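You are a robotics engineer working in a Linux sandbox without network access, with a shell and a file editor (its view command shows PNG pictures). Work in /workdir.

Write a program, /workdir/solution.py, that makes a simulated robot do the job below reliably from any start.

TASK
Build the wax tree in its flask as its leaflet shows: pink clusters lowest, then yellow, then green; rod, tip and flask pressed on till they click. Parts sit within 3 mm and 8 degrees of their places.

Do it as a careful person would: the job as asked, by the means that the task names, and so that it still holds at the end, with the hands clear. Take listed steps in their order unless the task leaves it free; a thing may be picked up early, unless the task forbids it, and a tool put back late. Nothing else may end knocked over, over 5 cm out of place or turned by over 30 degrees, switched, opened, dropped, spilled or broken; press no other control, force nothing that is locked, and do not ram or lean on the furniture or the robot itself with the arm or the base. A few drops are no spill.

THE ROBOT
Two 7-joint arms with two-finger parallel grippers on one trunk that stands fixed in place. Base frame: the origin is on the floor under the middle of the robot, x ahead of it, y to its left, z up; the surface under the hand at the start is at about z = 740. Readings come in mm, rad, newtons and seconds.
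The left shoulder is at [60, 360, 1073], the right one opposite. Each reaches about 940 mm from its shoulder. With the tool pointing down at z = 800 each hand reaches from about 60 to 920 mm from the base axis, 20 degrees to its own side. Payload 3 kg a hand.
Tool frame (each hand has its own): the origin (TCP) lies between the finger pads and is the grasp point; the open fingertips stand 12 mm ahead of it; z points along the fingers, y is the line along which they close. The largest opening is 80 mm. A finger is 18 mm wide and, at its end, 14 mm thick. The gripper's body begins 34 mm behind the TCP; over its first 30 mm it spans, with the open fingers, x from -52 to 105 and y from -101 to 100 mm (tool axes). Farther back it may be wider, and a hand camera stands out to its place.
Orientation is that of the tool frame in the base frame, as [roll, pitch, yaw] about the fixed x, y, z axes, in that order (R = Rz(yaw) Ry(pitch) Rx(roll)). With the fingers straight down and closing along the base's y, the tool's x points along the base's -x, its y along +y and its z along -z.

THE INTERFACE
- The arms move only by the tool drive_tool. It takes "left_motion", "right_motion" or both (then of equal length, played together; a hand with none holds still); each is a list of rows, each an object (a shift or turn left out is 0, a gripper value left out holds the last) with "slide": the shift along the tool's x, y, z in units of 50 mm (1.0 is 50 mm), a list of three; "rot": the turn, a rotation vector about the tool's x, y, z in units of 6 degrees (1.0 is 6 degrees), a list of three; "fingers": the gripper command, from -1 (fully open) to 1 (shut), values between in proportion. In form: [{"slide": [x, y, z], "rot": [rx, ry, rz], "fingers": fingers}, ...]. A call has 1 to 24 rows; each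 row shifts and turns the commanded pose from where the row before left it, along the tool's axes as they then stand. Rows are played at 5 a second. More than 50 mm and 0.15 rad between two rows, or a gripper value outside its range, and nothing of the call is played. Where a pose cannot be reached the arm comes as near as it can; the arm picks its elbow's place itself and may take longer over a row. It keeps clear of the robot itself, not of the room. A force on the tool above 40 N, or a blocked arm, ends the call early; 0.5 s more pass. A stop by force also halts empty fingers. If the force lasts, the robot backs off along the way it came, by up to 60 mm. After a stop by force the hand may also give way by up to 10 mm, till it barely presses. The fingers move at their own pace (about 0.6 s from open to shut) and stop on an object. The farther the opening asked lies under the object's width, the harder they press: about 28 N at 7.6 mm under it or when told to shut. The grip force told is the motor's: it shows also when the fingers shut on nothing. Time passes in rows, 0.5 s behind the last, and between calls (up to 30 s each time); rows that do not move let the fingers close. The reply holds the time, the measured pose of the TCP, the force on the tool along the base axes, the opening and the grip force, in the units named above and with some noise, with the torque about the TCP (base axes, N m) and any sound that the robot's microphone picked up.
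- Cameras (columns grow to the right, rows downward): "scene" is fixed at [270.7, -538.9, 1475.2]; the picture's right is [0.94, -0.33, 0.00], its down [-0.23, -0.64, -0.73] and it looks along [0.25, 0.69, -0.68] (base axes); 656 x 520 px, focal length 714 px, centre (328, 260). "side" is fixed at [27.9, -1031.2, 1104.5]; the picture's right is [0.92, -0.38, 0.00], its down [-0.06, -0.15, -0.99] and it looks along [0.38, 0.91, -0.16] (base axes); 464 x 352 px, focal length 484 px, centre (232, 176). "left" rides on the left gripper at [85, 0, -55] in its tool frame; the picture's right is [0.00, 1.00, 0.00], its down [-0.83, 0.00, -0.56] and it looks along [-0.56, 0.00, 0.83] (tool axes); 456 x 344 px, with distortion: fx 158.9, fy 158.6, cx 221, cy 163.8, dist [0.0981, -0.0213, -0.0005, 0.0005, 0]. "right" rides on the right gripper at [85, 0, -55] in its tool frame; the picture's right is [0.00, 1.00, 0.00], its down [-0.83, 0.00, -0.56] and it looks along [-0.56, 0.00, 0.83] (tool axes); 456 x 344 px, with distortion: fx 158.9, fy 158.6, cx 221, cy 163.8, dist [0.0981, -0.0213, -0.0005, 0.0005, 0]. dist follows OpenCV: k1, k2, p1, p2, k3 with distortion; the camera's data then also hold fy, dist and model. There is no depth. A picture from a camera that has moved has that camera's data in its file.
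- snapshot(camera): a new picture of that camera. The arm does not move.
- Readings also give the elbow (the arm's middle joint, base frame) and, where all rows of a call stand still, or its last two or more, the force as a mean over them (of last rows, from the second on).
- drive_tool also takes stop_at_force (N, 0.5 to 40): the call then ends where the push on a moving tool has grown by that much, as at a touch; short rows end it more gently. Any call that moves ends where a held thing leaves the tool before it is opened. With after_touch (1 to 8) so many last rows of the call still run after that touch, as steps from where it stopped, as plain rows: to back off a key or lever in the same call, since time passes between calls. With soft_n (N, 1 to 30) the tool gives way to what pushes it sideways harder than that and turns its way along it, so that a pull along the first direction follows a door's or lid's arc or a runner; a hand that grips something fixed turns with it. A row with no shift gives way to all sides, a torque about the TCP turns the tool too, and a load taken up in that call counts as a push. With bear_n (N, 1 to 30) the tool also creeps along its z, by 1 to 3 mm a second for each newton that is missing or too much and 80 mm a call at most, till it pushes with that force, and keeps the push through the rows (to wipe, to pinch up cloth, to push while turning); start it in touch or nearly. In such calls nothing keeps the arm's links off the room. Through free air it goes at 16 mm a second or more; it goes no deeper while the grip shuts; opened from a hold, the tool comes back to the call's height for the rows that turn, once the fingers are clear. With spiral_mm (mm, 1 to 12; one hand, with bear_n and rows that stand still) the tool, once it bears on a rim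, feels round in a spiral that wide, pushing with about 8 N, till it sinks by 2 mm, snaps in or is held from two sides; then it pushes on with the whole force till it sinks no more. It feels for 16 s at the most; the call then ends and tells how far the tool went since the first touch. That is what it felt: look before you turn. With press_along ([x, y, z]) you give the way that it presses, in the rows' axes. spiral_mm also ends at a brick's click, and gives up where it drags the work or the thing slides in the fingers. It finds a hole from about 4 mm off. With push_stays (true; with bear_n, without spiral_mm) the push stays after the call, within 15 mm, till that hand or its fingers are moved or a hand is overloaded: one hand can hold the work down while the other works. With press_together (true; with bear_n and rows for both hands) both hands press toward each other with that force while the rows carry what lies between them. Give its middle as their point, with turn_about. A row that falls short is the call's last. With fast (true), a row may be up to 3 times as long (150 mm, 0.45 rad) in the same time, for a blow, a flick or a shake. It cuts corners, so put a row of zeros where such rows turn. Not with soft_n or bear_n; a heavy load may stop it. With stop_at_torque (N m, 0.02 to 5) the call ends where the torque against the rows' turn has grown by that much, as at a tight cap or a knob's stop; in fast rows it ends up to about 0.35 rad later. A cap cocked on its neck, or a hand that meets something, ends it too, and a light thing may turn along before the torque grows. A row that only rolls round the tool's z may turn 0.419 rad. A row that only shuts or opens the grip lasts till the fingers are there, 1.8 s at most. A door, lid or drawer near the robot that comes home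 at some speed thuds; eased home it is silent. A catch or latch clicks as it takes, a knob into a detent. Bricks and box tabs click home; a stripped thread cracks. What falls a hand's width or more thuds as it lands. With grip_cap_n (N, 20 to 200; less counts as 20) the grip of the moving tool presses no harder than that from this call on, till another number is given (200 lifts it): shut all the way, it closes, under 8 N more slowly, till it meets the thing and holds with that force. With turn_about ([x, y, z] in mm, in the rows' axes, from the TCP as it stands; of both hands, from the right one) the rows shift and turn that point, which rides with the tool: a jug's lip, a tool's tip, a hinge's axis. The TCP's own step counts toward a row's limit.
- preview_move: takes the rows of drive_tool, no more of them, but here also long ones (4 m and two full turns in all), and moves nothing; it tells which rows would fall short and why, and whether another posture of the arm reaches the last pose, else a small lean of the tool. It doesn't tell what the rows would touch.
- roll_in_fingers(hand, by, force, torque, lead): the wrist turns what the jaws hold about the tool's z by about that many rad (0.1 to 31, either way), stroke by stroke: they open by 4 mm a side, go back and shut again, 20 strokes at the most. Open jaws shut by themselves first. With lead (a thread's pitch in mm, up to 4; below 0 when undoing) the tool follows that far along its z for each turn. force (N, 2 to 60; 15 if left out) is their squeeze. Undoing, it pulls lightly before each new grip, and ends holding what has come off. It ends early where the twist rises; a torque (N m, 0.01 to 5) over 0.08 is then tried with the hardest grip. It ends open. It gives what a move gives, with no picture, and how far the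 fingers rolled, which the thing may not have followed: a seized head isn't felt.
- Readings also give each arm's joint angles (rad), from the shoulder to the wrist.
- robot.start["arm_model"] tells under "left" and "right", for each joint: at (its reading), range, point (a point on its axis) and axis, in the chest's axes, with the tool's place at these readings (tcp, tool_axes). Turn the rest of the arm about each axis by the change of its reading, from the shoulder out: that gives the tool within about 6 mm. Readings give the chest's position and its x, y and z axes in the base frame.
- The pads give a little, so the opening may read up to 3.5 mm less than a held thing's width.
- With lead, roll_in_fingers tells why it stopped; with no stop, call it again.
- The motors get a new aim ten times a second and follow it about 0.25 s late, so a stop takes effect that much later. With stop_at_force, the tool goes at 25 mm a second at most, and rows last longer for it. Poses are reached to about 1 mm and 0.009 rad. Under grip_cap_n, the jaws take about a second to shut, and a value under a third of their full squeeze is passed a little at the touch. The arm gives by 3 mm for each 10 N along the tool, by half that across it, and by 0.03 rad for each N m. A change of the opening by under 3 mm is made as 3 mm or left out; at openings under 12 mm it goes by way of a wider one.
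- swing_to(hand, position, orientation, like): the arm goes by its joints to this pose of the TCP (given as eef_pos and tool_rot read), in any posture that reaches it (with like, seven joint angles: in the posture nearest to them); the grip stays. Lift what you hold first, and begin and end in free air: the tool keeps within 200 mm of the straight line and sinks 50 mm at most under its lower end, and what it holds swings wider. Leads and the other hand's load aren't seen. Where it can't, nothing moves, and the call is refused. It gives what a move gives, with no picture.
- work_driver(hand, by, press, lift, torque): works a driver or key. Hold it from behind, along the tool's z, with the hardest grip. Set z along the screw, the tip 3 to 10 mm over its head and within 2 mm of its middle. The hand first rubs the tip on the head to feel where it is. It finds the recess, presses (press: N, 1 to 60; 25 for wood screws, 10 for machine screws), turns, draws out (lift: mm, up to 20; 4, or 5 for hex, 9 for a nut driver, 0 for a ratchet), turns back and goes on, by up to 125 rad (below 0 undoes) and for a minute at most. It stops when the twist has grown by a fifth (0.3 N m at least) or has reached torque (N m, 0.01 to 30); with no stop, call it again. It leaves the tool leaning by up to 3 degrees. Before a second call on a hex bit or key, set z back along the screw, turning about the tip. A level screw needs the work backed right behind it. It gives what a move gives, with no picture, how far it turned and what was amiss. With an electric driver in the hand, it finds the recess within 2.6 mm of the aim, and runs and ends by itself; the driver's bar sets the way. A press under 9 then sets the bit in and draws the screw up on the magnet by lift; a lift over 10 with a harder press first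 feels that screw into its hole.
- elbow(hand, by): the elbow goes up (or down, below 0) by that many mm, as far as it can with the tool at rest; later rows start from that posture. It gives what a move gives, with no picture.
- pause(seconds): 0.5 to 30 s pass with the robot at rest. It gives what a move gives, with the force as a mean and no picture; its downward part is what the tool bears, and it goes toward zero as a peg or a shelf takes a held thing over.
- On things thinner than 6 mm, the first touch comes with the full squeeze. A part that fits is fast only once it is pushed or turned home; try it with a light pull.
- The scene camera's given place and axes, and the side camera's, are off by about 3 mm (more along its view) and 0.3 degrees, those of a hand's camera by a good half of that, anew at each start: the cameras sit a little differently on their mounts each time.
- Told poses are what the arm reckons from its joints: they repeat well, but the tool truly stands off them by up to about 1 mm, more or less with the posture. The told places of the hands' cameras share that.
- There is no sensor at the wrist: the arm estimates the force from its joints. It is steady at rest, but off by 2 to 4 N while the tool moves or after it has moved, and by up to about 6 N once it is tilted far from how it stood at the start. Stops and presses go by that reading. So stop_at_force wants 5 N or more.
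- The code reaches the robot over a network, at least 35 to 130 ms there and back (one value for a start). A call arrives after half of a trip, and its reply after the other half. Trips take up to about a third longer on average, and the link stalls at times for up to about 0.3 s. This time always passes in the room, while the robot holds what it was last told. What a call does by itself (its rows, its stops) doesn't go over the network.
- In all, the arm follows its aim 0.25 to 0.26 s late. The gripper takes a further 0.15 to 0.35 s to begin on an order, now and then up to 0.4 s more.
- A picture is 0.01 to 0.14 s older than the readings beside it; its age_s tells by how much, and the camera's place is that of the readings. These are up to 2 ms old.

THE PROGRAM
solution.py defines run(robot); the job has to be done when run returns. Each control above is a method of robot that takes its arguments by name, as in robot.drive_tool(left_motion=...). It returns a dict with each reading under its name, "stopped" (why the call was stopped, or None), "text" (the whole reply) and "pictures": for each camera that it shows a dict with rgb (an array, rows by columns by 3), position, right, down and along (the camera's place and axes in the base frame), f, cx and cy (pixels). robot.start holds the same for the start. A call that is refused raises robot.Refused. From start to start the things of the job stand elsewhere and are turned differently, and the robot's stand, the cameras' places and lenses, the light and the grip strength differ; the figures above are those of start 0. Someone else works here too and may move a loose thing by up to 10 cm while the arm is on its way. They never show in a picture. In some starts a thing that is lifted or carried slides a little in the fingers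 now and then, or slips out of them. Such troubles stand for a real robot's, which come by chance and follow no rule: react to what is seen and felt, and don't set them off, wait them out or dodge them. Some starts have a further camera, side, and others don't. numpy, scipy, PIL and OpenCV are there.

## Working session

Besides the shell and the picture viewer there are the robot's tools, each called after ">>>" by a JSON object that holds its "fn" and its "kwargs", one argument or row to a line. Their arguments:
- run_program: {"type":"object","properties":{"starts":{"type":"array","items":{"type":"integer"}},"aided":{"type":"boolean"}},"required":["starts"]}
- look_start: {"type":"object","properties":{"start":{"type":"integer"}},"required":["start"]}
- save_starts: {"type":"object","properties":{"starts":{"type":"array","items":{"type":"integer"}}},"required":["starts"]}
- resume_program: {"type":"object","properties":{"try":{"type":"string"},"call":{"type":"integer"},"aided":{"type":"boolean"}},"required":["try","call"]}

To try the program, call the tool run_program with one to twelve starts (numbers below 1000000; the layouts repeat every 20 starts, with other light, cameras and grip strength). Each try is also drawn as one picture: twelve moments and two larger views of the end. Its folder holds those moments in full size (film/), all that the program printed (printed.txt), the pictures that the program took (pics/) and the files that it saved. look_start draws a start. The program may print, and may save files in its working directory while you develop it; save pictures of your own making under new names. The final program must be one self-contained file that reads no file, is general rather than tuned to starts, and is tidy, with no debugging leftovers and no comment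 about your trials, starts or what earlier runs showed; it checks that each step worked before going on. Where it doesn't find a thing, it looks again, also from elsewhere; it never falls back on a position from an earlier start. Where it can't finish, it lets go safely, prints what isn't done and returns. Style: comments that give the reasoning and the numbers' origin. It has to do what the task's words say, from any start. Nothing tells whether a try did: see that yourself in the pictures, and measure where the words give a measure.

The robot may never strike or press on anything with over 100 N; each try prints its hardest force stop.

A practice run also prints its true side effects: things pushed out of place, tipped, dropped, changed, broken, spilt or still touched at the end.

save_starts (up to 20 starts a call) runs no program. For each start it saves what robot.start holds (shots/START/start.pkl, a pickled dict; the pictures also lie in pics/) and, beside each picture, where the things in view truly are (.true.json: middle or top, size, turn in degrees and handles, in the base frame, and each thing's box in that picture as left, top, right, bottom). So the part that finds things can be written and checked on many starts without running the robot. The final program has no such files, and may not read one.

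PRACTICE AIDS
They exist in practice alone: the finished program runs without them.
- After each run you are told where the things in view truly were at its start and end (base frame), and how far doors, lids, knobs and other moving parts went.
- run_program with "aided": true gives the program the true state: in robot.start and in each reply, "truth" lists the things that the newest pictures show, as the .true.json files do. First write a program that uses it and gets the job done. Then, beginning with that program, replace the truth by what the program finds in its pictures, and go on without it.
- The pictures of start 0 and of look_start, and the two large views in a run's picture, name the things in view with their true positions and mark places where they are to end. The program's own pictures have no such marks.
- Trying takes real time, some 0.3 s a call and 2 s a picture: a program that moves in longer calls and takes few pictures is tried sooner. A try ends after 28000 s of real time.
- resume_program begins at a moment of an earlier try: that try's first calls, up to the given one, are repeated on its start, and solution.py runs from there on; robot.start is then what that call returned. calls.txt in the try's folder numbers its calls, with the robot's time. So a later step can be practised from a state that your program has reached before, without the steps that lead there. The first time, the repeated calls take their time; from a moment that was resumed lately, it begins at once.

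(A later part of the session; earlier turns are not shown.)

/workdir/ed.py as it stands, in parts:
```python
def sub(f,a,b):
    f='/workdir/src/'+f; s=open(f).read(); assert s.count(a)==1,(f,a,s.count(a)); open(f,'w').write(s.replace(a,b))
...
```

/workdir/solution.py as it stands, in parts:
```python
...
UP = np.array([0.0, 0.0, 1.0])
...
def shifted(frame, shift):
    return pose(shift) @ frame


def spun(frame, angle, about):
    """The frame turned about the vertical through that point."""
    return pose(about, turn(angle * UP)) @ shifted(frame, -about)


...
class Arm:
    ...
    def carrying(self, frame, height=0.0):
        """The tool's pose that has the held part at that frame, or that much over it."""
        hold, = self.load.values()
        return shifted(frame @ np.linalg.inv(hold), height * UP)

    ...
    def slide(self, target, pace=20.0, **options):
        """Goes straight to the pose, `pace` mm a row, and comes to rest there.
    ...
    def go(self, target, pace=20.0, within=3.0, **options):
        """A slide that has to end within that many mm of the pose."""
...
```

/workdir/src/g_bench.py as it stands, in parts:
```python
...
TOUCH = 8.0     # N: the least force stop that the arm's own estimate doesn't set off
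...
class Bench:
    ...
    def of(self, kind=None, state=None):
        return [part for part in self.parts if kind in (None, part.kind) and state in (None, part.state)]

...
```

```bash
cd /workdir; cat src/f_plan.py; cat src/z_dev.py; cat e4.py; cat mk.sh; cat ed.py
```

```text
# -------------------------------------------------------------------------------------- planning
# Where the jaws meet a cluster: its length as they read it, and the turns from its long axis at
# which they close on the tips of its patterns just as they do along that axis.
SPANS = {'pink': (46.2, (0, -32, 32)), 'yellow': (45.0, (0, -24, 24)),
         'green': (46.8, (0, -18, 18, -36, 36))}
HUB_WIDTH = 16.55
YAWS = deg(np.arange(0, 360, 15))


class Grip(NamedTuple):
    """A way to take a part. One that is not good only serves to put the part down elsewhere."""
    cost: float
    frame: np.ndarray       # the part's frame, or one that is the same by the part's symmetry
    hold: np.ndarray        # that frame in the tool's axes
    width: float
    opening: float
    good: bool

    def tool(self):
        return self.frame @ np.linalg.inv(self.hold)

    def arc(self):
        """For a flask taken by its end: the tool's poses as it tilts the flask up on its foot.
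        The table bears the foot all the way; in the air the flask would droop in the pads."""
        axis = self.frame[:3, 2]
        if not self.good or abs(axis[2]) > 0.5 or self.width != 2 * FLASK_RADIUS:
            return []
        edge = self.frame[:3, 3] - FLASK_RADIUS * UP
        return [pose(edge + UP * min(1, angle), turn(np.cross(axis, UP) * angle)) @ shifted(self.tool(), -edge)
                for angle in deg(np.arange(15, 91, 15))]


def grips(part):
    """All ways to take the part where it is."""
    kind = part.kind

    def grip(cost, frame, height, at, yaw, pitch, width, good=False):
        """The tool, turned so in that frame, with its point `at` on the part's axis."""
        axes, good = hand_axes(yaw, deg(pitch)), good or pitch == 0
        hold = np.linalg.inv(pose(height * UP - axes @ at, axes))
        opening = min(width + (9 if kind in CLUSTERS else 20), 80)
        return Grip(cost + abs(pitch) / 5 + 20 * (not good), frame, hold, width, opening, good)

    if kind in CLUSTERS:
        length, turns = SPANS[kind]
        for yaw in (0, np.pi):
            for off, pitch in itertools.product(turns, (0, 8, -8, 15, -15, 22, -22, 30, -30)):
                # The fingertips stay 1.5 to 2 off the table; leaning pads take hold near their low corner.
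                yield grip(abs(off) / 10, part.frame, 2.6 if pitch else 2, (-pitch / 4, 0, 12),
                           yaw + deg(90 + off), pitch, length)
            if kind != 'green':     # the green hooks would wedge on an upright pad
                yield grip(6, part.frame, 2, (0, 0, 12), yaw, 0, HUB_WIDTH)
            # Only the pads' corners go down between the fans. That leaves 3 mm to the green hooks,
            # which would crack in the jaws, so there it is the last resort.
            for off, pitch in itertools.product((0,) if kind == 'green' else (0, 12, -12), (26, 32, 38)):
                yield grip(25 if kind == 'green' else 5 + abs(off) / 3, part.frame, 7.3, (-5.5, 0, 12),
                           yaw + deg(off), pitch, HUB_WIDTH)
    elif kind == 'flask' and part.lies():
        for end, roll in itertools.product((part.frame[:3, 2], -part.frame[:3, 2]), (0, 12, -12, 22, -22)):
            axes = np.stack([-UP, np.cross(end, -UP), end], 1) @ turn(deg(roll) * UP)
            frame = pose(part.middle() - end * FLASK_LENGTH / 2, axes)
            # Leaning out over one end, the hand can stand the flask up by leaning the other way.
            for pitch in (-45, -55, -65):
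                yield grip(abs(roll) / 3, frame, FLASK_LENGTH - 13, (0, 0, 2), 0, pitch, 60, True)
            for pitch, height in itertools.product((-76, -90), (63, 83, 43)):
                yield grip(abs(roll) / 3 + abs(height - 63) / 4, frame, height, (0, 0, 6), 0, pitch, 60)
    elif kind == 'flask':
        # Closing across the last grip, whose jaws have centred the flask the other way.
        for yaw in YAWS:
            yield grip(8 * abs(np.cos(yaw)), part.frame, 110, (0, 0, 0), yaw, 0, 60)
    elif part.lies():
        # A rod that has fallen goes into the base with the hand level and the camera on top.
        for height in (84, 70, 56):
            yield grip((84 - height) / 4, part.frame, height, (0, 0, 8), np.pi, 90, 10, True)
            yield grip(abs(height - 56) / 4, part.frame, height, (0, 0, 8), 0, -90, 10)
    else:
        # The rod is taken as deep as the palm allows, and the soft sleeve by its wall.
        height, at, width, pitches = {
            'rod': (84, (0, 0, 0), 10, (0,)), 'tip': (3, (0, 0, 12), 16.6, (0, 15, 30, -15)),
            'base': (5, (0, 0, 12), 73, (0, 15)), 'sleeve': (27, (0, 30, 0), 5, (0, 15, -15))}[kind]
        for yaw, pitch in itertools.product(YAWS, pitches):
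            yield grip(0, part.frame, height + abs(pitch) / 8, at, yaw, pitch, width)


def twist_tools(middle, yaw, pitches):
    """Poses for pinching a cluster on the rod by its length."""
    return [pose(middle, hand_axes(yaw + side, deg(pitch))) @ pose([0, 0, -7])
            for side in (np.pi / 2, -np.pi / 2) for pitch in pitches]


def hand_pieces(opening, load):
    """(piece in the tool's axes, room that it needs) for the hand and what it holds."""
    near = finger_shape(opening) + [place(hold, np.vstack(part.shape)) for part, hold in load.items()]
    return [(piece, 2.5) for piece in near] + [(piece, 7.0) for piece in BODY]


def wall_gap(arm, joints, tool, pieces, room):
    """Room to spare toward the wall and the leaflet, for the hand and the forearm."""
    corners = place(tool, np.vstack([piece for piece, _ in pieces]))
    return min(room.gap(corners), room.gap(arm.forearm(joints)) - 55) - 7


def things_gap(tool, pieces, tops):
    """Room to spare toward the table and toward the points `tops`, from there upward."""
    gap = place(tool, np.vstack(BODY))[:, 2].min() - TABLE - 7
    for piece, margin in pieces:
        corners = place(tool, piece)
        near = tops[np.all((tops > corners.min(0) - 25), axis=1)
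                    & np.all(tops[:, :2] < corners[:, :2].max(0) + 25, axis=1)]
        if gap >= 0 and len(near):
            faces = ConvexHull(np.vstack([corners, corners + 400 * UP])).equations
            gap = min(gap, (near @ faces[:, :3].T + faces[:, 3]).max(1).min() - margin)
    return gap


def clearance(arm, tool, opening, load, room, tops, then=()):
    """Room to spare, in mm, for the hand to come straight down to the pose; below 0 it can't.

    tops: points on all that it must not touch. then: poses that it has to pass next.
    """
    pieces, gap, joints = hand_pieces(opening, load), np.inf, None
    way = [shifted(tool, height * UP) for height in np.linspace(max(TABLE + 190 - tool[2, 3], 80), 0, 4)]
    if len(then):
        way += [*then, shifted(then[-1], 60 * UP), shifted(then[-1], 120 * UP)]
    for step in way:
        joints = arm.solve(step) if joints is None else arm.reach(step, joints)
        if joints is None or arm.slack(joints) < 0.07:     # a closer look may still turn the aim
            return -np.inf
        gap = min(gap, wall_gap(arm, joints, step, pieces, room))
    for step in (tool, *then):
        gap = min(gap, things_gap(step, pieces, tops)) if gap >= 0 else gap
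    return gap


def grip_gap(arm, grip, room, tops):
    """The clearance of a grip, and of the place where it stands a flask up."""
    arc = grip.arc()
    if arc:
        foot = (arc[-1] @ grip.hold)[:3, 3]
        if not room.inside(foot, 50) or np.linalg.norm((tops - foot)[:, :2], axis=1).min() < 45:
            return -1
    return clearance(arm, grip.tool(), grip.opening, {}, room, tops, arc)


def cheapest(options, gap_of):
    """Of (cost, option) pairs the one that is cheapest once tight room counts; None if none fits."""
    best, least = None, np.inf
    for cost, option in sorted(options, key=lambda pair: pair[0]):
        if cost >= least:
            break
        gap = gap_of(*option)
        cost += max(0, 10 - gap)
        if gap >= 0 and cost < least:
            best, least = option, cost
    return best


# ======== dev instrumentation
import pickle, time, traceback
np.set_printoptions(precision=1, suppress=True, linewidth=200)
KIND = {'bead': 'pink', 'disc': 'yellow', 'earring': 'green', 'sprue base': 'base', 'sprue rod': 'rod', 'wax tip': 'tip', 'casting': 'flask', 'flask sleeve': 'sleeve'}
G = dict(truth=[], n=0, t=0, log=[], maxtries=None)
def P(*a): print('[%d %.0fs]' % (G['n'], G['t']), *a)
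def true_of(part, frame=None):
    m = Part(part.kind, part.frame if frame is None else frame).middle()
    c = [t for t in G['truth'] if any(t['name'].startswith(n) and k == part.kind for n, k in KIND.items())]
    if not c: return ''
    t = min(c, key=lambda t: np.linalg.norm(m - t['centre']))
    f = part.frame if frame is None else frame
    lying = part.kind == 'flask' and abs(f[2, 2]) < .5
    dz = m[2] - t['centre'][2] if lying else f[2, 3] - t['foot_top_z'][0]
    dy = np.degrees(wrap(yaw_of(f) - deg(t['yaw']), np.pi)) if part.kind in CLUSTERS else 0
    return 'err %.1f %.1f %.1f yaw %.1f tilt %s' % (*(m - t['centre'])[:2], dz, dy, t['tilt'])
class Spy:
    def __init__(self, robot): self._r = robot; self.start = robot.start; self.Refused = robot.Refused
    def __getattr__(self, name):
        def call(**k):
            G['n'] += 1
            r = getattr(self._r, name)(**k)
            if r.get('truth'): G['truth'] = r['truth']
            if 'time' in r: G['t'] = r['time']
            if k.get('spiral_mm'): print('spiral at', G['n'], r['left_eef_pos'], str(r['stopped'])[29:70])
            if r.get('stopped'): P('STOP', name, str(r['stopped']).split(';')[0].replace('the force on the tool ', '')[11:100], r.get('left_eef_pos'), r.get('left_ft_force'), r.get('left_joint angles') if 'blocked' in r['stopped'] else '')
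            for line in r['text'].splitlines():
                if line.startswith('heard'): P(line)
            return r
        return call
_look = Bench.look
def look(self, arm):
    v = _look(self, arm)
    for p, hold in arm.load.items():
        c = [t for t in G['truth'] if any(t['name'].startswith(n) and k == p.kind for n, k in KIND.items())]
        if c:
            m = Part(p.kind, p.frame, SHAPES[p.kind]).middle(); t = min(c, key=lambda t: np.linalg.norm(m - t['centre']))
            P('  INHAND', p.kind, (t['centre'] - m) @ arm.tool[:3, :3], 'tilt', t['tilt'], arm.opening, arm.squeeze)
    G['log'].append((G['n'], arm.side, {**v.picture, 'rgb': cv2.imencode('.jpg', v.picture['rgb'][..., ::-1], [cv2.IMWRITE_JPEG_QUALITY, 99, cv2.IMWRITE_JPEG_SAMPLING_FACTOR, cv2.IMWRITE_JPEG_SAMPLING_FACTOR_444])[1]}, arm.tool.copy(), arm.opening, arm.mount.copy(), [(p.kind, p.frame.copy(), p.state) for p in self.parts], G['truth'])); return v
Bench.look = look
_fit = fit
def fit(part, views, others, free='xyw', reach=6.0):
    G['ov'] = _fit(part, views, others, free, reach); G['fr'] = part.frame; return G['ov']
_measure = Bench.measure
def measure(self, part, views, free, reach=6.0, others=None):
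    try: return _measure(self, part, views, free, reach, others)
    finally:
        ov = G['ov'] or -1
        if not G.get('quiet') or ov < .6:
            P('  meas', part.kind, part.state, free, 'ov %.2f' % ov, 'd', (G['fr'] - part.frame)[:3, 3], 'rot', np.degrees(turn_of(G['fr'][:3, :3] @ part.frame[:3, :3].T)), true_of(part, G['fr']))
Bench.measure = measure
_inspect = Bench.inspect
def inspect(self, view):
    G['quiet'] = True
    try: _inspect(self, view)
    finally: G['quiet'] = False
Bench.inspect = inspect
_pick = Bench.take
def pick(self, arm, part, grip):
    P('PICK', arm.side, part.kind, part.middle(), 'cost %.0f w %.1f' % (grip.cost, grip.width), 'z', grip.tool()[:3, 2].round(2).tolist())
    _pick(self, arm, part, grip); P('  holds', arm.opening, arm.squeeze)
Bench.take = pick
_rel = Bench.release
def release(self, arm, state):
    part, = arm.load; P('RELEASE', part.kind, state, 'tcp', arm.tool[:3, 3], 'grip', arm.opening, arm.squeeze); _rel(self, arm, state)
Bench.release = release
_survey = Bench.survey
def survey(self):
    _survey(self); P('SURVEY', len(self.parts), 'missing', [k for k in KIT if len(self.of(k)) < KIT[k]], 'left', self.room.left, 'ceil', self.ceiling(self.left), self.ceiling(self.right))
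Bench.survey = survey
_rt = Job.read_turns
def read_turns(self):
    r = _rt(self); foot = self.built('rod').frame[:2, 3]
    T = sorted((t for t in G['truth'] if 'cluster' in t['name'] and np.linalg.norm(np.array(t['centre'][:2]) - foot) < 6), key=lambda t: t['centre'][2])
    d = self.deviations(); e = [wrap(yaw_of(p.frame) - deg(t['yaw']), np.pi) for p, t in zip(self.stack(), T)]
    P('TURNS', r, np.degrees(d - d[0]).round(), 'err', np.degrees(e).round(), 'match', G.get('m')); return r
Job.read_turns = read_turns
_mt = match_turns
def match_turns(part, view, others, play):
    m, w, s = _mt(part, view, others, play)
    if part.frame[2, 3] >= max(o.frame[2, 3] for o in others if o.kind in CLUSTERS):
        i = m.argmax(); far = np.abs(wrap(np.arange(180) - i, 180)) > 8; G['m'] = '%.2f far %.2f without %.2f shift %s' % (m.max(), m[far].max(), w, s[:2])
    return m, w, s
_tw = Job.twist
def twist(self, level, angle):
    P('TWIST', level, np.degrees(angle).round()); n = G['n']; _tw(self, level, angle)
    if G['n'] == n: print('no room to twist')
Job.twist = twist
_cl = Bench.check_load
def check_load(self, view, slack=3.0):
    part, = self.left.load; z = part.frame[2, 3]; _cl(self, view, slack)
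    if abs(part.frame[2, 3] - z) > .5: print('slid', part.kind, round(z - part.frame[2, 3]), 'at', G['n'])
Bench.check_load = check_load
_ph = Arm.push_home
def push_home(self):
    n = G['n']; r = _ph(self); P('PUSH', r, 'calls', G['n'] - n, self.tool[:3, 3]); return r
Arm.push_home = push_home
def verdict():
    j = G['job']; b = j.of('base')
    if not b or not G['log'][-1][7]: return
    lv = {}
    for e in G['log']:
        base = [t for t in e[7] if t['name'] == 'sprue base']
        for t in e[7]:
            if base and np.linalg.norm(np.subtract(t['centre'], base[0]['centre'])[:2]) < 8 and t['centre'][2] < 880:
                key = round((t['centre'][2] - 765.5) / 11) if 'cluster' in t['name'] else t['name'].split()[-1]
                lv[key] = (t, np.linalg.norm(np.subtract(t['centre'], base[0]['centre'])[:2]))
    if 0 in lv: print('yaws', [round(wrap(lv[k][0]['yaw'] - lv[0][0]['yaw'] - 90 * k, 180)) for k in range(8) if k in lv], 'tilts', [lv[k][0]['tilt'] for k in range(8) if k in lv])
    print(' '.join('%s z%.0f t%s d%.0f' % (k, lv[k][0]['foot_top_z'][0], lv[k][0]['tilt'], lv[k][1]) for k in ('rod', 'tip', 'flask', 'sleeve') if k in lv))
_run = run
_init = Job.__init__
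def init(self, robot): _init(self, robot); G['job'] = self
Job.__init__ = init
def run(robot):
    if 'arm_model' not in robot.start: robot.start.update({k: v for k, v in START.items() if k not in robot.start})
    import io, contextlib
    t0 = time.process_time(); buf = io.StringIO()
    with contextlib.redirect_stdout(buf):
        try: _run(Spy(robot)); verdict()
        except Exception: print(traceback.format_exc())
    open('log.txt', 'w').write(buf.getvalue())
    lines = buf.getvalue().splitlines()
    print('\n'.join(l[:130] for l in (lines[-40:] if G.get('all') else [l for l in lines if not l.startswith('[')][-14:])))
    P('cpu %.0f' % (time.process_time() - t0))
    room = G['job'].room
    pickle.dump((G['log'], room and room.__dict__), open('data.pkl', 'wb'))

_check = Job.check
def check(self):
    _check(self); n = self.progress()
    if 5 <= n <= 11 and n not in G.setdefault('did', set()):
        G['did'].add(n); st = self.stack(); keep = [p.frame.copy() for p in st]
        a = deg({'pink': 31, 'yellow': 23.4, 'green': 18.2}[st[-2].kind]) * (-1) ** n
        print('upset', len(st) - 2); self.twist(len(st) - 2, a)
        if n != 8: self.twist(len(st) - 1, -a)
        for p, f in zip(st, keep): p.frame = f
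        _check(self)
Job.check = check
#!/bin/sh
# mk.sh [dev]: builds solution.py from src
cd /workdir; cat src/[a-y]_*.py > solution.py; [ "$1" = dev ] && cat src/z_dev.py >> solution.py; python3 -m py_compile solution.py
def sub(f,a,b):
    f='/workdir/src/'+f; s=open(f).read(); assert s.count(a)==1,(f,a,s.count(a)); open(f,'w').write(s.replace(a,b))
def between(f,a,b,new):
    """replace from the start of a up to (not including) b"""
    f='/workdir/src/'+f; s=open(f).read(); assert s.count(a)==1,(f,a,s.count(a)); i=s.index(a); j=s.index(b,i) if b else len(s); open(f,'w').write(s[:i]+new+s[j:])
```

```bash
cd /workdir; cat src/g_bench.py
```

```text
# ----------------------------------------------------------------------------------------- bench
KIT = {'rod': 1, 'base': 1, 'sleeve': 1, 'flask': 1, 'pink': 2, 'tip': 1, 'yellow': 2, 'green': 4}
PARKED = {'left': pose([330, 330, 1120], DOWN), 'right': pose([300, -480, 1120], DOWN)}
MIDDLE = {'left': pose([450, 150, 1080], DOWN), 'right': pose([450, -200, 1080], DOWN)}
# Two rows of views, from over the leaflet's top (1005) and no nearer the wall than the shoulder.
SURVEY = ([pose([420, y, 1045], hand_axes(0, deg(20))) for y in (340, 120, -100)]
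          + [pose([620, y, 1035], hand_axes(0, deg(10))) for y in (-80, 130, 340)])
TOUCH = 8.0     # N: the least force stop that the arm's own estimate doesn't set off


def turned(position, yaws=YAWS):
    return [pose(position, turn(yaw * UP)) for yaw in yaws]


def outward(tool):
    """A cost for a camera that looks toward the robot, where the green floor is behind all."""
    return 25 * max(tool[0, 0], 0)


class Bench:
    """The two arms and what they know of the table: looking, moving about, taking and leaving."""

    def __init__(self, robot):
        self.robot = robot
        self.left, self.right = Arm(robot, 'left'), Arm(robot, 'right')
        self.room, self.parts, self.just_surveyed = None, [], False
        self.failed = []        # the tool's poses in grips that were reached for and came to nothing
        self.offsets = itertools.cycle([[0, 0, 0], [-100, -150, 0], [100, 150, 0], [100, -150, 0], [-100, 150, 0]])

    def of(self, kind=None, state=None):
        return [part for part in self.parts if kind in (None, part.kind) and state in (None, part.state)]

    def tops(self, without=()):
        """Points on everything that stands on the table."""
        return np.vstack([self.room.things] + [part.corners() for part in self.parts
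                                               if part not in without and part.state != 'held'])

    # -- moving about

    def lowest(self, arm, tool):
        pieces = hand_pieces(80, arm.load)
        return place(tool, np.vstack([piece for piece, _ in pieces]))[:, 2].min()

    def ceiling(self, arm):
        """The height above which all is free where that arm works, save the leaflet and the wall."""
        if not self.parts:
            return TABLE + 200
        tops = self.tops()
        if arm is self.left:
            tops = tops[tops[:, 1] > self.room.left - KIT_WIDTH]
        return tops[:, 2].max(initial=TABLE + FLASK_LENGTH) + 10

    def hover(self, arm, tool):
        """The pose straight over this one at which hand and load clear everything."""
        return shifted(tool, max(0, self.ceiling(arm) + 20 - self.lowest(arm, tool)) * UP)

    def rise(self, arm):
        target = self.hover(arm, arm.tool)
        if target[2, 3] > arm.tool[2, 3] + 3:
            arm.go(target, 30, within=8)

    def way_is_free(self, arm, postures):
        pieces, ceiling = hand_pieces(80, arm.load), self.ceiling(arm)
        for start, end in zip(postures, postures[1:]):
            for joints in np.linspace(start, end, 16)[1:-1]:
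                tool = arm.tool_at(joints)
                if self.lowest(arm, tool) < ceiling or (
                        self.room and wall_gap(arm, joints, tool, pieces, self.room) < 0):
                    return False
        return True

    def travel(self, arm, tool):
        """Goes up, across, and to rest over the pose. The other arm is put out of the way first."""
        other = self.right if arm is self.left else self.left
        if distance(other.tool, PARKED[other.side]) > 50 and tool is not PARKED[arm.side]:
            self.travel(other, PARKED[other.side])
        self.rise(arm)
        target = self.hover(arm, tool)
        goal = arm.solve(target)
        if goal is None:
            raise Retry(f'the {arm.side} hand cannot get over its aim')
        way = [goal]
        if not self.way_is_free(arm, [arm.joints, goal]):       # turn the hand in mid-air instead
            middle = arm.solve(MIDDLE[arm.side])[:6]
            way = [np.append(middle, arm.joints[6]), np.append(middle, goal[6]), goal]
        for joints in way:
            arm.swing(joints)
        arm.go(target)

    def best_pose(self, arm, tools, tops, opening=80):
        """Of these poses for the empty hand, the nearest that has room; None if none has."""
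        best = cheapest([(3 * angle_between(arm.tool, tool) + outward(tool), (tool,)) for tool in tools],
                        lambda tool: clearance(arm, tool, opening, {}, self.room, tops))
        return best and best[0]

    # -- looking

    def look(self, arm):
        picture = self.robot.snapshot(camera=arm.side)['pictures'][arm.side]
        view = View(picture, arm.tool, arm.opening, arm.mount)
        view.scenery = self.room.scenery() if self.room else {}
        return view

    def views(self, arm, tools):
        views = []
        for tool in tools:
            self.travel(arm, tool)
            views.append(self.look(arm))
        return views

    def close_views(self, arm, offset):
        """Three views round a point near the middle of the small parts."""
        small = [part.middle() for part in self.parts if part.kind in CLUSTERS]
        spot = np.median(small or [MIDDLE['left'][:3, 3]], axis=0) + offset
        most_left = self.room.left - 230 if arm is self.left else 100
        spot = np.clip(spot, [440, 0, TABLE], [max(self.room.leaflet[0, 3] - 130, 440), most_left, TABLE])
        return self.views(arm, [pose(spot, hand_axes(yaw)) for yaw in deg([60, -30, -120])])

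    def besides(self, part):
        return [other for other in self.parts if other is not part]

    def seen(self, part, view):
        """How much of the part that view can show, from 0 to 1."""
        return Window(view, part.outline(), self.besides(part), 0).seen

    def measure(self, part, views, free, reach=6.0, others=None):
        """The frame that the views give the part, which has to be about where it was thought."""
        probe = part.outline()
        overlap = fit(probe, views, others or self.besides(part), free, reach) or 0
        # Half of a rim is lost where the white leaflet is behind it.
        if overlap < (0.25 if probe.kind == 'rim' else 0.5) or distance(probe.frame, part.frame) > 2 * reach:
            raise Retry(f'the {part.kind} is not where it should be')
        return probe.frame

    def check_load(self, view, slack=3.0):
        """The part must still sit in the left hand as it was taken, or have slid straight down.
        Against the far background its outline reads some 1 mm off, so less than 2 is let be."""
        arm, (part,) = self.left, self.left.load
        if self.seen(part, view) < 0.35:
            return
        window = Window(view, part.outline(), self.besides(part), 20)
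        drop = max(np.arange(0, 36, 1.0), key=lambda drop: window.overlap(shifted(part.frame, -drop * UP)))
        slid = Part(part.kind, shifted(part.frame, -drop * UP * (drop >= 2)), part.shape)
        if distance(self.measure(slid, [view], 'xy', 4, self.besides(part)), slid.frame) > slack:
            raise Retry(f'the {part.kind} has shifted in the fingers')
        part.frame, arm.load[part] = slid.frame, np.linalg.inv(arm.tool) @ slid.frame

    def inspect(self, view):
        """Someone else may have moved a part into the hand's way: those in full view are checked."""
        for part in self.of(state='loose'):
            if np.linalg.norm(part.middle() - view.position) < 330 and self.seen(part, view) > 0.9:
                self.measure(part, [view], 'xy')

    def find_kit(self, views):
        """Finds anew all that is loose, and the base with whatever has been built on it."""
        self.parts = [part for part in self.parts if part.state != 'loose']
        for base in self.of('base', 'built'):
            for found in find('base', 1, views, self.room, self.of(state='held')):
                if distance(found.frame, base.frame) > 8:
                    self.shift_tree((found.frame - base.frame)[:3, 3])
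        for kind, count in KIT.items():
            if len(self.of(kind)) < count:
                self.parts += find(kind, count - len(self.of(kind)), views, self.room, self.parts)

    def shift_tree(self, shift):
        for part in self.of(state='built'):
            part.frame = shifted(part.frame, [shift[0], shift[1], 0])

    def survey(self):
        """Finds the kit and maps the rest; each time, the close views are taken from elsewhere."""
        for _ in range(3):
            views, first = self.views(self.left, SURVEY), self.room is None
            if first:
                self.room = Room(views)
                self.left.wall = self.room.wall
                for view in views:
                    view.scenery = self.room.scenery()
            self.find_kit(views)
            views += self.close_views(self.left, next(self.offsets))
            if first:
                self.left.mount = calibrate(views, self.parts)
            self.find_kit(views)
            if len(self.parts) == sum(KIT.values()):
                break
        self.room.map_things(views, self.parts)
        self.just_surveyed = True

    # -- taking and leaving

    def choose(self, parts, without=()):
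        """The best (arm, part, grip) for any of these parts, or None. The right arm only fetches."""
        tops = {part: self.tops([part, *without]) for part in parts}

        def failures(tool):
            return sum(distance(tool, other) < 30 and angle_between(tool, other) < deg(25)
                       for other in self.failed)

        options = [(grip.cost + 40 * (arm is self.right) + 20 * failures(grip.tool()), (arm, part, grip))
                   for arm in (self.left, self.right) for part in parts for grip in grips(part)]
        return cheapest(options, lambda arm, part, grip: grip_gap(arm, grip, self.room, tops[part]))

    def blocker(self, parts):
        """The choice of a grip on a loose part that is in the way of all grips on one of these."""
        for part in parts:
            near = sorted((other for other in self.of(state='loose') if other is not part
                           and other.kind != 'rod' and np.linalg.norm(other.middle() - part.middle()) < 200),
                          key=lambda other: np.linalg.norm(other.middle() - part.middle()))
            for count, other in enumerate(near, 1):
                if self.choose([part], near[:count]):
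                    return self.choose([other])
        return None

    def take(self, arm, part, grip):
        """Looks from the side and then from close above the grip, and shuts the jaws on the part.

        A view is sure only of what lies across it. The jaws will centre the part across the
        second view, so it is the first that decides how well the part is known in the hand.
        """
        def aim(height=0.0):
            return shifted(part.frame @ np.linalg.inv(grip.hold), height * UP)

        if not arm.mount.any():
            arm.mount = calibrate(self.close_views(arm, 0), self.parts)
        part.frame, middle = grip.frame, part.middle()
        sides = [self.hover(arm, spun(aim(), yaw, middle)) for yaw in deg([90, -90])]
        side = self.best_pose(arm, sides, self.tops()) if grip.good and not grip.arc() else None
        views = self.views(arm, [aim() if side is None else side])
        if not self.just_surveyed:
            self.inspect(views[0])
        self.just_surveyed = False
        part.frame = self.measure(part, views, free_axes(part), 8)
        self.failed.append(aim())       # till it has worked
        self.travel(arm, aim())
        arm.jaws(grip.opening)
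        fingertips = place(aim(), np.vstack(finger_shape(grip.opening)))[:, 2].min()
        above = part.corners()[:, 2].max() + 12 - fingertips
        arm.go(aim(above), stop_at_force=TOUCH)
        views.append(self.look(arm))
        # With two sides, a free height takes up what shadows add to the outline's lower edge.
        part.frame = self.measure(part, views, free_axes(part) + 'z' * (side is not None), 3)
        part.frame[2, 3] = grip.frame[2, 3]
        arm.go(aim(above - 6), within=0.8, stop_at_force=TOUCH)
        arm.go(aim(), within=0.8, stop_at_force=TOUCH)
        if not (arm.pinch(grip.width) if part.kind in CLUSTERS else arm.clamp(grip.width, part.kind == 'base')):
            arm.jaws(grip.opening)
            raise Retry(f'the jaws missed the {part.kind}')
        self.failed.pop()
        hold = np.linalg.inv(arm.tool) @ part.frame
        hold[1, 3] = grip.hold[1, 3]        # the jaws have centred it
        arm.load, arm.taken, part.state = {part: hold}, (arm.tool, arm.opening), 'held'

    def stand_up(self, arm, grip):
        part, = arm.load
        for tool in grip._replace(frame=part.frame, hold=arm.load[part]).arc():
            arm.go(tool, 12, within=4)
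        arm.slide(shifted(arm.tool, -5 * UP), 2, stop_at_force=6)
        part.frame = pose([*part.frame[:2, 3], TABLE], turn(yaw_of(part.frame) * UP))
        self.release(arm, 'loose')

    def release(self, arm, state):
        """Opens just enough to come free, and goes up."""
        part, = arm.load
        arm.load, part.state = {}, state
        arm.jaws(min(arm.opening + (10 if part.kind in CLUSTERS else 18), 80))
        arm.go(shifted(arm.tool, 30 * UP), 10)
        self.rise(arm)

    def free_spots(self):
        """Places on the table in easy reach, those with the most room round them first."""
        spots = GRID[::4, ::4].reshape(-1, 3) + TABLE * UP
        spots = spots[self.room.inside(spots, 80) & (spots[:, 1] > self.room.left - KIT_WIDTH + 100)]
        room = cKDTree(self.tops()[:, :2]).query(spots[:, :2])[0]
        reach = np.linalg.norm((spots - self.left.pivots[0])[:, :2], axis=1)
        cost = (-np.minimum(room, 150) + np.maximum(abs(reach - 520) - 130, 0)
                + np.maximum(spots[:, 1] - self.room.left + 200, 0)
                + np.maximum(spots[:, 0] - self.room.leaflet[0, 3] + 160, 0)
                + np.linalg.norm((spots - self.left.tool[:3, 3])[:, :2], axis=1) / 20)
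        return spots[np.argsort(cost)][:150]

    def setting(self, arm, frames, without=(), allowed=lambda frame: True):
        """Of these frames for the held part, that which the hand reaches best; None if none."""
        tops = self.tops(without)

        def gap(frame):
            room = clearance(arm, arm.carrying(frame), min(arm.opening + 18, 80), arm.load, self.room, tops)
            return room if room < 0 or allowed(frame) else -1

        options = [(3 * angle_between(arm.tool, arm.carrying(frame)) + outward(arm.carrying(frame)), (frame,))
                   for frame in frames]
        best = cheapest(options, gap)
        return best and best[0]

    def put_down(self, arm, suits=lambda spot: True):
        """Puts the held part at a free spot from which the left hand can take it well.
        Returns whether there was one; if not, the part goes back to where it was taken."""
        (part, hold), = arm.load.items()
        rest = LYING[part.kind] if abs(hold[2, 2]) < 0.3 else np.eye(4)
        tops, taken = self.tops(), []

        def handy(frame):
            return any(grip_gap(self.left, grip, self.room, tops) > 6
                       for grip in grips(Part(part.kind, frame)) if grip.good and grip.cost < 12)

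        for spot in self.free_spots():
            if any(np.linalg.norm(spot - other) < 70 for other in taken) or not suits(spot):
                continue
            frame = self.setting(arm, [frame @ rest for frame in turned(spot)], allowed=handy)
            if frame is None:
                continue
            self.travel(arm, arm.carrying(frame))
            view = self.look(arm)
            ground = np.vstack([circle(radius, 0) for radius in (10, 20, 30, 40)]) + spot
            shown = view.open & (cv2.dilate(view.draw([part.corners()]), np.ones((15, 15))) == 0)
            if view.sample(shown * (1 - view.mask('table')), ground).sum() > 8:
                taken.append(spot)
                continue
            arm.go(arm.carrying(frame, 12), stop_at_force=TOUCH)
            # A gentle grip cannot feel the table; a firm one goes on till it does.
            arm.slide(arm.carrying(frame, 0.5 if part.kind in CLUSTERS else -4), 2, stop_at_force=6)
            part.frame = pose([*part.frame[:2, 3], frame[2, 3]], frame[:3, :3])
            self.release(arm, 'loose')
            return True
        self.put_back(arm)
        return False

    def put_back(self, arm):
        """Lowers the held part where it was taken, till it touches."""
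        tool, _ = arm.taken
        self.travel(arm, tool)
        arm.go(self.hover(arm, tool), within=0.8)
        arm.slide(tool, 3, stop_at_force=6)
        self.release(arm, 'loose')

    def fetch(self, kind):
        """Gets a part of that kind into the left hand, in a grip that can set it in its place."""
        if self.of(kind, 'held'):
            return self.of(kind, 'held')[0]
        for _ in range(6):
            parts = self.of(kind, 'loose')
            choice = self.choose(parts) or self.blocker(parts)
            if choice is None:
                break
            arm, part, grip = choice
            self.take(arm, part, grip)
            if grip.arc():
                self.stand_up(arm, grip)
                continue
            arm.go(shifted(arm.tool, 25 * UP), 8)
            self.rise(arm)
            if part in parts and arm is self.left and grip.good:
                return part
            self.put_down(arm)
        raise Retry(f'no {kind} lies where it can be taken')
```

```bash
cd /workdir; cat src/h_job.py
```

```text
# ------------------------------------------------------------------------------------------- job
# The leaflet's order, and the height of each part's foot over the table in the finished tree: the
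# base's floor is 6 thick, the lowest hub rests 14 up the rod, the tip covers 8 of the rod, and the
# sleeve 12 of the flask.
ORDER = ['base', 'rod'] + ['pink'] * 2 + ['yellow'] * 2 + ['green'] * 4 + ['tip', 'flask', 'sleeve']
SEATS = [0, 6, *(20 + HUB * np.arange(8)), 6 + ROD_LENGTH - 8, 6, 6 + FLASK_LENGTH - 12]
# How far over its seat a part rests when it has missed the mouth, and at most when it has found
# it. The rod's fit grips from the very mouth, so there the two cannot be told apart.
FITS = {'rod': (10, 13), 'tip': (8, 6.5), 'flask': (9, 4.5), 'sleeve': (12, 4)}
# To pinch a low cluster the hand leans so far that the rod passes its palm.
TWIST_PITCHES = ((0,), (40, 45, 50), (-45, -55))


class Job(Bench):
    """The leaflet's steps. add() takes the next one and check() looks at what it has done."""

    def __init__(self, robot):
        super().__init__(robot)
        self.pressed = set()        # the kinds that have been felt or heard to go home

    def built(self, kind):
        return self.of(kind, 'built')[0]

    def progress(self):
        return len(self.of(state='built'))

    def stack(self):
        return sorted((part for part in self.of(state='built') if part.kind in CLUSTERS),
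                      key=lambda part: part.frame[2, 3])

    def deviations(self):
        """Each cluster's yaw less the quarter turns that it ought to have from the lowest."""
        yaws = np.array([yaw_of(part.frame) - level * np.pi / 2 for level, part in enumerate(self.stack())])
        return yaws[0] + wrap(yaws - yaws[0], np.pi)

    def seat(self):
        """Where the next part's foot belongs."""
        return self.built('base').frame[:3, 3] + SEATS[self.progress()] * UP

    # -- adding a part

    def suits(self, foot):
        """Whether the hand can work at a tree there from all sides, and still take every part."""
        loose = [part for part in self.of(state='loose') if part.kind not in ('base', 'rod')]
        fixed = np.vstack([self.room.things, cylinder(37, 0, 15) + foot,
                           place(pose(foot + 6 * UP), np.vstack(SHAPES['rod']))])
        tops = np.vstack([fixed] + [part.corners() for part in loose])
        for yaw in YAWS[:12:2]:
            upright = twist_tools(foot + 90 * UP, yaw, (0,))
            leaning = twist_tools(foot + (SEATS[3] + 5) * UP, yaw, np.hstack(TWIST_PITCHES[1:]))
            if not all(any(clearance(self.left, tool, 56, {}, self.room, tops) > 2 for tool in tools)
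                       for tools in (upright, leaning)):
                return False
        tops = np.vstack([fixed, cylinder(24, 60, 108) + foot, circle(8, 124) + foot])
        return all(any(grip_gap(arm, grip, self.room, tops) > 3
                       for arm in (self.left, self.right) for grip in grips(part))
                   for part in loose if np.linalg.norm(part.middle() - foot) < 250)

    def set_base(self):
        if not self.of('base'):
            raise Retry('the base is not in view')
        if not self.suits(self.of('base')[0].frame[:3, 3]):
            self.fetch('base')
            self.put_down(self.left, self.suits)
        self.of('base')[0].state = 'built'

    def bring(self, frames):
        """Carries the held part to above the best of these frames, which is returned.
        A last look from there shows whether the part has slid or the tree has been moved."""
        frame = self.setting(self.left, frames, self.of(state='built'))
        if frame is None:
            raise Retry('the hand has no room at the tree')
        self.travel(self.left, self.left.carrying(frame))
        view, base = self.look(self.left), self.built('base')
        self.check_load(view)
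        if self.seen(base, view) > 0.35:
            self.measure(base, [view], 'xy', 3)
        return frame

    def press(self, kind):
        """Lowers a part onto its seat and presses it home; the sleeve only has to rest there.

        The flask's seat is tight and low, so it is felt for in a spiral. The others catch their
        part from 1.7 mm off, but sideways force would drag or tip the light base: where such a
        part has missed, it is lifted and tried on a ring round that place.
        """
        arm, part, (mouth, inside) = self.left, self.fetch(kind), FITS[kind]
        frame = self.bring(turned(self.seat()))

        def missed():
            return part.frame[2, 3] > frame[2, 3] + inside

        arm.clicked = False
        for offset in [0 * UP, *circle(2.0, 0, 6)[[0, 3, 1, 4, 2, 5]]]:
            aim = shifted(frame, offset)
            arm.go(arm.carrying(aim, mouth + 10), within=0.5, stop_at_force=TOUCH)
            if not (arm.slide(arm.carrying(aim, -8), 2, stop_at_force=TOUCH) or arm.clicked):
                raise Retry(f'the {kind} has met nothing')
            if missed():
                self.check_load(self.look(arm), 5)      # or has it only slid down in the fingers?
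            if missed() and kind == 'flask':
                arm.drive([{}] * 3, bear_n=10, spiral_mm=3)
            if not missed() and (kind == 'sleeve' or arm.push_home()):
                break
            arm.go(shifted(arm.tool, mouth * UP), 4)
        else:
            raise Retry(f'the {kind} did not go home')
        self.shift_tree(offset)
        self.pressed.add(kind)
        part.frame = aim
        self.release(arm, 'built')

    def thread(self, kind):
        """Puts a cluster over the rod's end and lets it slide home.

        The palm would not pass the rod anyway, and a cluster that is led down rubs on the rod,
        which shakes those below out of line. Only the first is led as far as the palm allows.
        """
        arm, part, level = self.left, self.fetch(kind), len(self.stack())
        yaws = self.deviations().mean() + level * np.pi / 2 + np.array([0, np.pi]) if level else YAWS
        frame = self.bring(turned(self.built('rod').frame[:3, 3] + (ROD_LENGTH - 10) * UP, yaws))
        arm.go(arm.carrying(frame, 13), within=0.5, stop_at_force=TOUCH)
        arm.go(arm.carrying(frame), 3, within=1.5, stop_at_force=TOUCH)
        self.check_load(self.look(arm), 5)      # had it missed the rod, that would have pushed it
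        if not level:
            arm.go(arm.carrying(frame, -33), 4, within=1.5, stop_at_force=TOUCH)
        part.frame = pose(self.seat(), frame[:3, :3])
        self.release(arm, 'built')

    def add(self):
        kind = ORDER[self.progress()]
        if kind == 'base':
            self.set_base()
        elif kind in CLUSTERS:
            self.thread(kind)
        else:
            self.press(kind)

    # -- checking it

    def view_from(self, tools):
        """A view from the best of these poses near the tree."""
        arm = self.left
        tool = self.best_pose(arm, tools, self.tops())
        if tool is None:
            tool = self.best_pose(arm, [self.hover(arm, tool) for tool in tools], self.tops())
        if tool is None:
            raise Retry('the hand has no room at the tree')
        self.travel(arm, tool)
        arm.jaws(80)
        arm.go(tool, stop_at_force=TOUCH)
        return self.look(arm)

    def side_views(self, height):
        """Two views at right angles, with the open fingers over the base at that height. They
        are taken along the tree's axes, so the arm errs in them as it does when threading."""
        spot = self.built('base').frame[:3, 3] + height * UP
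        axis = self.deviations().mean() if self.stack() else deg(45)
        sides = [[pose(spot, hand_axes(axis + side + half)) for half in (0, np.pi)] for side in (0, np.pi / 2)]
        sides.sort(key=lambda tools: -abs(tools[0][:3, 0] @ self.left.tool[:3, 0]))
        return [self.view_from(tools) for tools in sides]

    def follow_rod(self):
        """Measures the rod's upper end, which is what the parts must meet."""
        rod, views = self.built('rod'), self.side_views(SEATS[1] + ROD_LENGTH - 5)
        bare = SHAPES['rod'][2 + len(self.stack()):]
        rest = Part('rod', rod.frame, SHAPES['rod'][1:2] + bare[:-5])    # red too, so it is masked
        frame = self.measure(Part('rod', rod.frame, bare[-6:]), views, 'xyz', 4, [rest] + self.besides(rod))
        self.shift_tree((frame - rod.frame)[:3, 3])
        rod.frame = frame

    def read_turns(self):
        """Measures the clusters' yaws in a view down the rod. Returns whether the top one is there.

        The top one may have spun by any angle as it fell, and so may the one that it fell on. The
        top one matches by 0.65 to 0.9, which is 0.4 or more better than its not being there. Deeper
        down only the yellow ones show well enough to be followed, and those by small steps.
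        """
        lens = self.built('rod').frame[:3, 3] + (ROD_LENGTH + 60) * UP
        view = self.view_from([pose(lens, hand_axes(yaw, deg(15))) @ pose([-85, 0, 55]) for yaw in YAWS])
        for depth, part in enumerate(self.stack()[::-1]):
            if depth < (4 if part.kind == 'yellow' else 2):
                reach, play = 90 if depth < 2 else 8, 0 if depth else 2.5
                matches, without, shift = match_turns(part, view, self.of(state='built'), play)
                if depth == 0 and matches.max() < max(without + 0.2, 0.45):
                    return False
                view.position = view.position - shift
                angle = deg(np.argmax(matches[90 - reach:90 + reach]) - reach)
                part.frame = spun(part.frame, angle, part.middle())
        return True

    def twist(self, level, angle):
        """Pinches a cluster on the rod and turns it, and with it those that rest on it."""
        arm, stack = self.left, self.stack()
        part, tops = stack[level], self.tops(stack)
        width, middle = SPANS[part.kind][0], part.frame[:3, 3] + 5 * UP
        for pitches in TWIST_PITCHES:
            tool = self.best_pose(arm, twist_tools(middle, yaw_of(part.frame), pitches), tops, width + 9)
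            if tool is not None:
                break
        else:
            return
        self.travel(arm, tool)
        arm.jaws(width + 9)
        arm.go(shifted(tool, 15 * UP), within=0.8, stop_at_force=TOUCH)
        arm.go(tool, 8, within=0.6, stop_at_force=TOUCH)
        if arm.pinch(width):
            arm.slide(spun(arm.tool, angle, middle), stop_at_force=TOUCH)
            for above in stack[level:]:
                above.frame = spun(above.frame, angle, middle)
        arm.jaws(width + 10)
        arm.go(shifted(arm.tool, 30 * UP), 10)

    def align(self, allowed):
        """Turns the lowest cluster that is more than `allowed` degrees out of line with those
        below it, or up to 5 deeper down, where it is less well seen. Returns whether none was."""
        if not self.read_turns():
            self.parts.remove(self.stack()[-1])
            raise Retry('the cluster is not on the rod')
        yaws = self.deviations()
        for level in range(1, len(yaws)):
            error, depth = yaws[level] - yaws[:level].mean(), len(yaws) - 1 - level
            if abs(error) > deg(max(allowed, min(3 + depth / 2, 5))):
                self.twist(level, -error)
                return False
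        return True

    def check_seat(self, part):
        """Measures the base, tip, flask or sleeve. One that isn't home is taken to be set anew."""
        top = part.corners()[:, 2].max() - TABLE
        views = self.side_views(max(top + 25 * (part.kind != 'tip'), ROD_LENGTH))
        try:
            frame = self.measure(part, views, 'xyz', 6)
        except Retry:
            self.parts.remove(part)
            raise
        if part.kind == 'base' or (part.kind in self.pressed and frame[2, 3] < part.frame[2, 3] + 2.5):
            self.shift_tree((frame - part.frame)[:3, 3])
        else:
            print(f'The {part.kind} is not home.')
            part.frame, part.state = frame, 'loose'

    def check(self):
        """Looks at the part that was added last, and learns from it where the tree now stands.
        The tip's click can shake the clusters, and turning one can drag the base. The task allows
        8 degrees, which are drawn on where turning does not help."""
        kind = ORDER[self.progress() - 1]
        for allowed in (3, 3, 3, 4, 5, 6, 7):
            if kind == 'rod' or kind in CLUSTERS:
                self.follow_rod()
            elif self.of(kind, 'built'):
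                self.check_seat(self.built(kind))
            if kind not in (*CLUSTERS, 'tip') or self.align(allowed):
                return
        raise Retry('a cluster stays out of line')

    # -- when a step has failed

    def let_go(self, keep=()):
        """Gets the hands clear, and empty but for these kinds."""
        for arm in (self.left, self.right):
            if arm.load and arm.opening < arm.taken[1] - 2:       # the jaws have run on: it is gone
                self.release(arm, 'loose')
            if arm is self.left and arm.joints[2] > 0.4:           # the elbow is out toward the wall
                arm.read(self.robot.elbow(hand=arm.side, by=60))
            self.rise(arm)
            kinds = [part.kind for part in arm.load if part.kind not in keep]
            if kinds == ['rod']:        # it cannot be stood on the table
                self.put_back(arm)
            elif kinds:
                self.put_down(arm)

    def recover(self):
        """Finds everything anew. If the next part is nowhere on the table, it may have fallen
        into its place, so it is taken to be there till check() has looked."""
        self.let_go(keep=['rod'])
        self.survey()
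        for kind in ORDER[max(self.progress(), 2):self.progress() + 1]:
            if len(self.of(kind)) < KIT[kind]:
                self.parts.append(Part(kind, pose(self.seat())))
                self.parts[-1].state = 'built'


def run(robot):
    job, done, tries, lost = Job(robot), 0, 0, True
    try:
        while done < len(ORDER):
            try:
                if lost:
                    job.recover()
                else:
                    job.add()
                job.check()
                lost, tries = False, 0 if job.progress() > done else tries + 1
                done = job.progress()
            except Retry as trouble:
                print(f'Step {done + 1} ({ORDER[done]}): {trouble}.')
                lost, tries = True, tries + 1
            if tries > 14:
                raise Unfinished(f'the {ORDER[done]} could not be put in its place')
        print('The tree stands in its flask.')
    except Unfinished as trouble:
        print(f'Not done: {", ".join(ORDER[done:])}; {trouble}.')
    try:
        job.let_go()
    except Retry as trouble:
        print(f'The hands could not be cleared: {trouble}.')
```

```bash
cd /workdir; cp -r src src_046; python3 - <<'EOF'
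from ed import *
sub('h_job.py','''        """Pinches a cluster on the rod and turns it, and with it those that rest on it."""
''','''        """Pinches a cluster on the rod and turns it, and with it those that rest on it. It is
        lifted a little, so as not to drag those below; under the tip the stack has 1 mm of play."""
''')
sub('h_job.py','''            arm.slide(spun(arm.tool, angle, middle), stop_at_force=TOUCH)
''','''            lifted = shifted(arm.tool, (0.6 if self.of('tip', 'built') else 1.5) * UP)
            arm.go(lifted, within=0.4, stop_at_force=TOUCH)
            arm.slide(spun(lifted, angle, middle), stop_at_force=TOUCH)
''')
sub('g_bench.py','''            arm.go(arm.carrying(frame, 12), stop_at_force=TOUCH)
            # A gentle grip cannot feel the table; a firm one goes on till it does.
''','''            arm.go(arm.carrying(frame, 30), stop_at_force=TOUCH)    # the part may have slid down
            # A gentle grip cannot feel the table; a firm one goes on till it does.
''')
EOF
grep -h "slid\|left the\|Step " runs/04[2-6]_*/log.txt | cut -c1-150 | sed 's/^\[[0-9]* [0-9]*s\] //' | cut -c1-70 | sort | uniq -c | sort -rn | head -50; ./mk.sh dev; cat e4.py >> solution.py
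```

```text
     14 Step 12 (flask): the flask is not where it should be.
      8 Step 10 (green): the jaws missed the green.
      6 Step 12 (flask): stopped in row 4 (left hand): the held thing left the
      4 Step 11 (tip): stopped in row 2 (left hand): the force on the tool cha
      3 Step 11 (tip): the tip did not go home.
      3 Step 11 (tip): stopped in row 3 (left hand): the force on the tool cha
      2 Step 5 (yellow): the yellow is not where it should be.
      2 Step 2 (rod): stopped in row 6 (left hand): the held thing left the to
      2 Step 12 (flask): the left hand stays 8 mm short of its aim.
      1 slid rod 3 at 139
      1 slid rod 25 at 79
      1 slid rod 22 at 78
      1 slid rod 16 at 58
      1 slid rod 12 at 128
      1 slid green 2 at 600
      1 slid green 2 at 468
      1 Step 9 (green): the green is not where it should be.
      1 Step 7 (green): the green is not where it should be.
      1 Step 4 (pink): the pink is not where it should be.
      1 Step 3 (pink): the pink is not where it should be.
      1 Step 2 (rod): stopped in row 2 (left hand): the held thing left the to
      1 Step 2 (rod): stopped (left hand): the held thing left the tool; the c
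      1 Step 13 (sleeve): the sleeve is not where it should be.
      1 Step 12 (flask): the left hand stays 7 mm short of its aim.
      1 Step 12 (flask): the left hand stays 5 mm short of its aim.
      1 Step 12 (flask): stopped in row 9 (left hand): the force on the tool c
      1 Step 12 (flask): no flask lies where it can be taken.
      1 Step 11 (tip): stopped in row 3 (left hand): the force on the tool pas
      1 Step 11 (tip): stopped (left hand): the held thing left the tool; the 
      1 Step 10 (green): the green is not where it should be.
      1 Step 1 (base): the base is not where it should be.
      1 Step 1 (base): stopped in row 6 (left hand): the held thing left the t
      1 Step 1 (base): stopped in row 4 (left hand): the held thing left the t
      1 STOP swing_to ft hand): the held thing left the tool [554.6, 173.2, 99
      1 STOP swing_to ft hand): the held thing left the tool [429.8, -8.4, 923
      1 STOP drive_tool row 6 (left hand): the held thing left the tool [721.6
      1 STOP drive_tool row 6 (left hand): the held thing left the tool [650.3
      1 STOP drive_tool row 6 (left hand): the held thing left the tool [469.4
      1 STOP drive_tool row 4 (left hand): the held thing left the tool [638.0
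      1 STOP drive_tool row 4 (left hand): the held thing left the tool [637.8
      1 STOP drive_tool row 4 (left hand): the held thing left the tool [624.0
      1 STOP drive_tool row 4 (left hand): the held thing left the tool [615.9
      1 STOP drive_tool row 4 (left hand): the held thing left the tool [569.8
      1 STOP drive_tool row 4 (left hand): the held thing left the tool [418.1
      1 STOP drive_tool row 4 (left hand): the held thing left the tool [355.5
      1 STOP drive_tool row 2 (left hand): the held thing left the tool [328.6
      1 STOP drive_tool row 1 (left hand): the held thing left the tool [648.8
```

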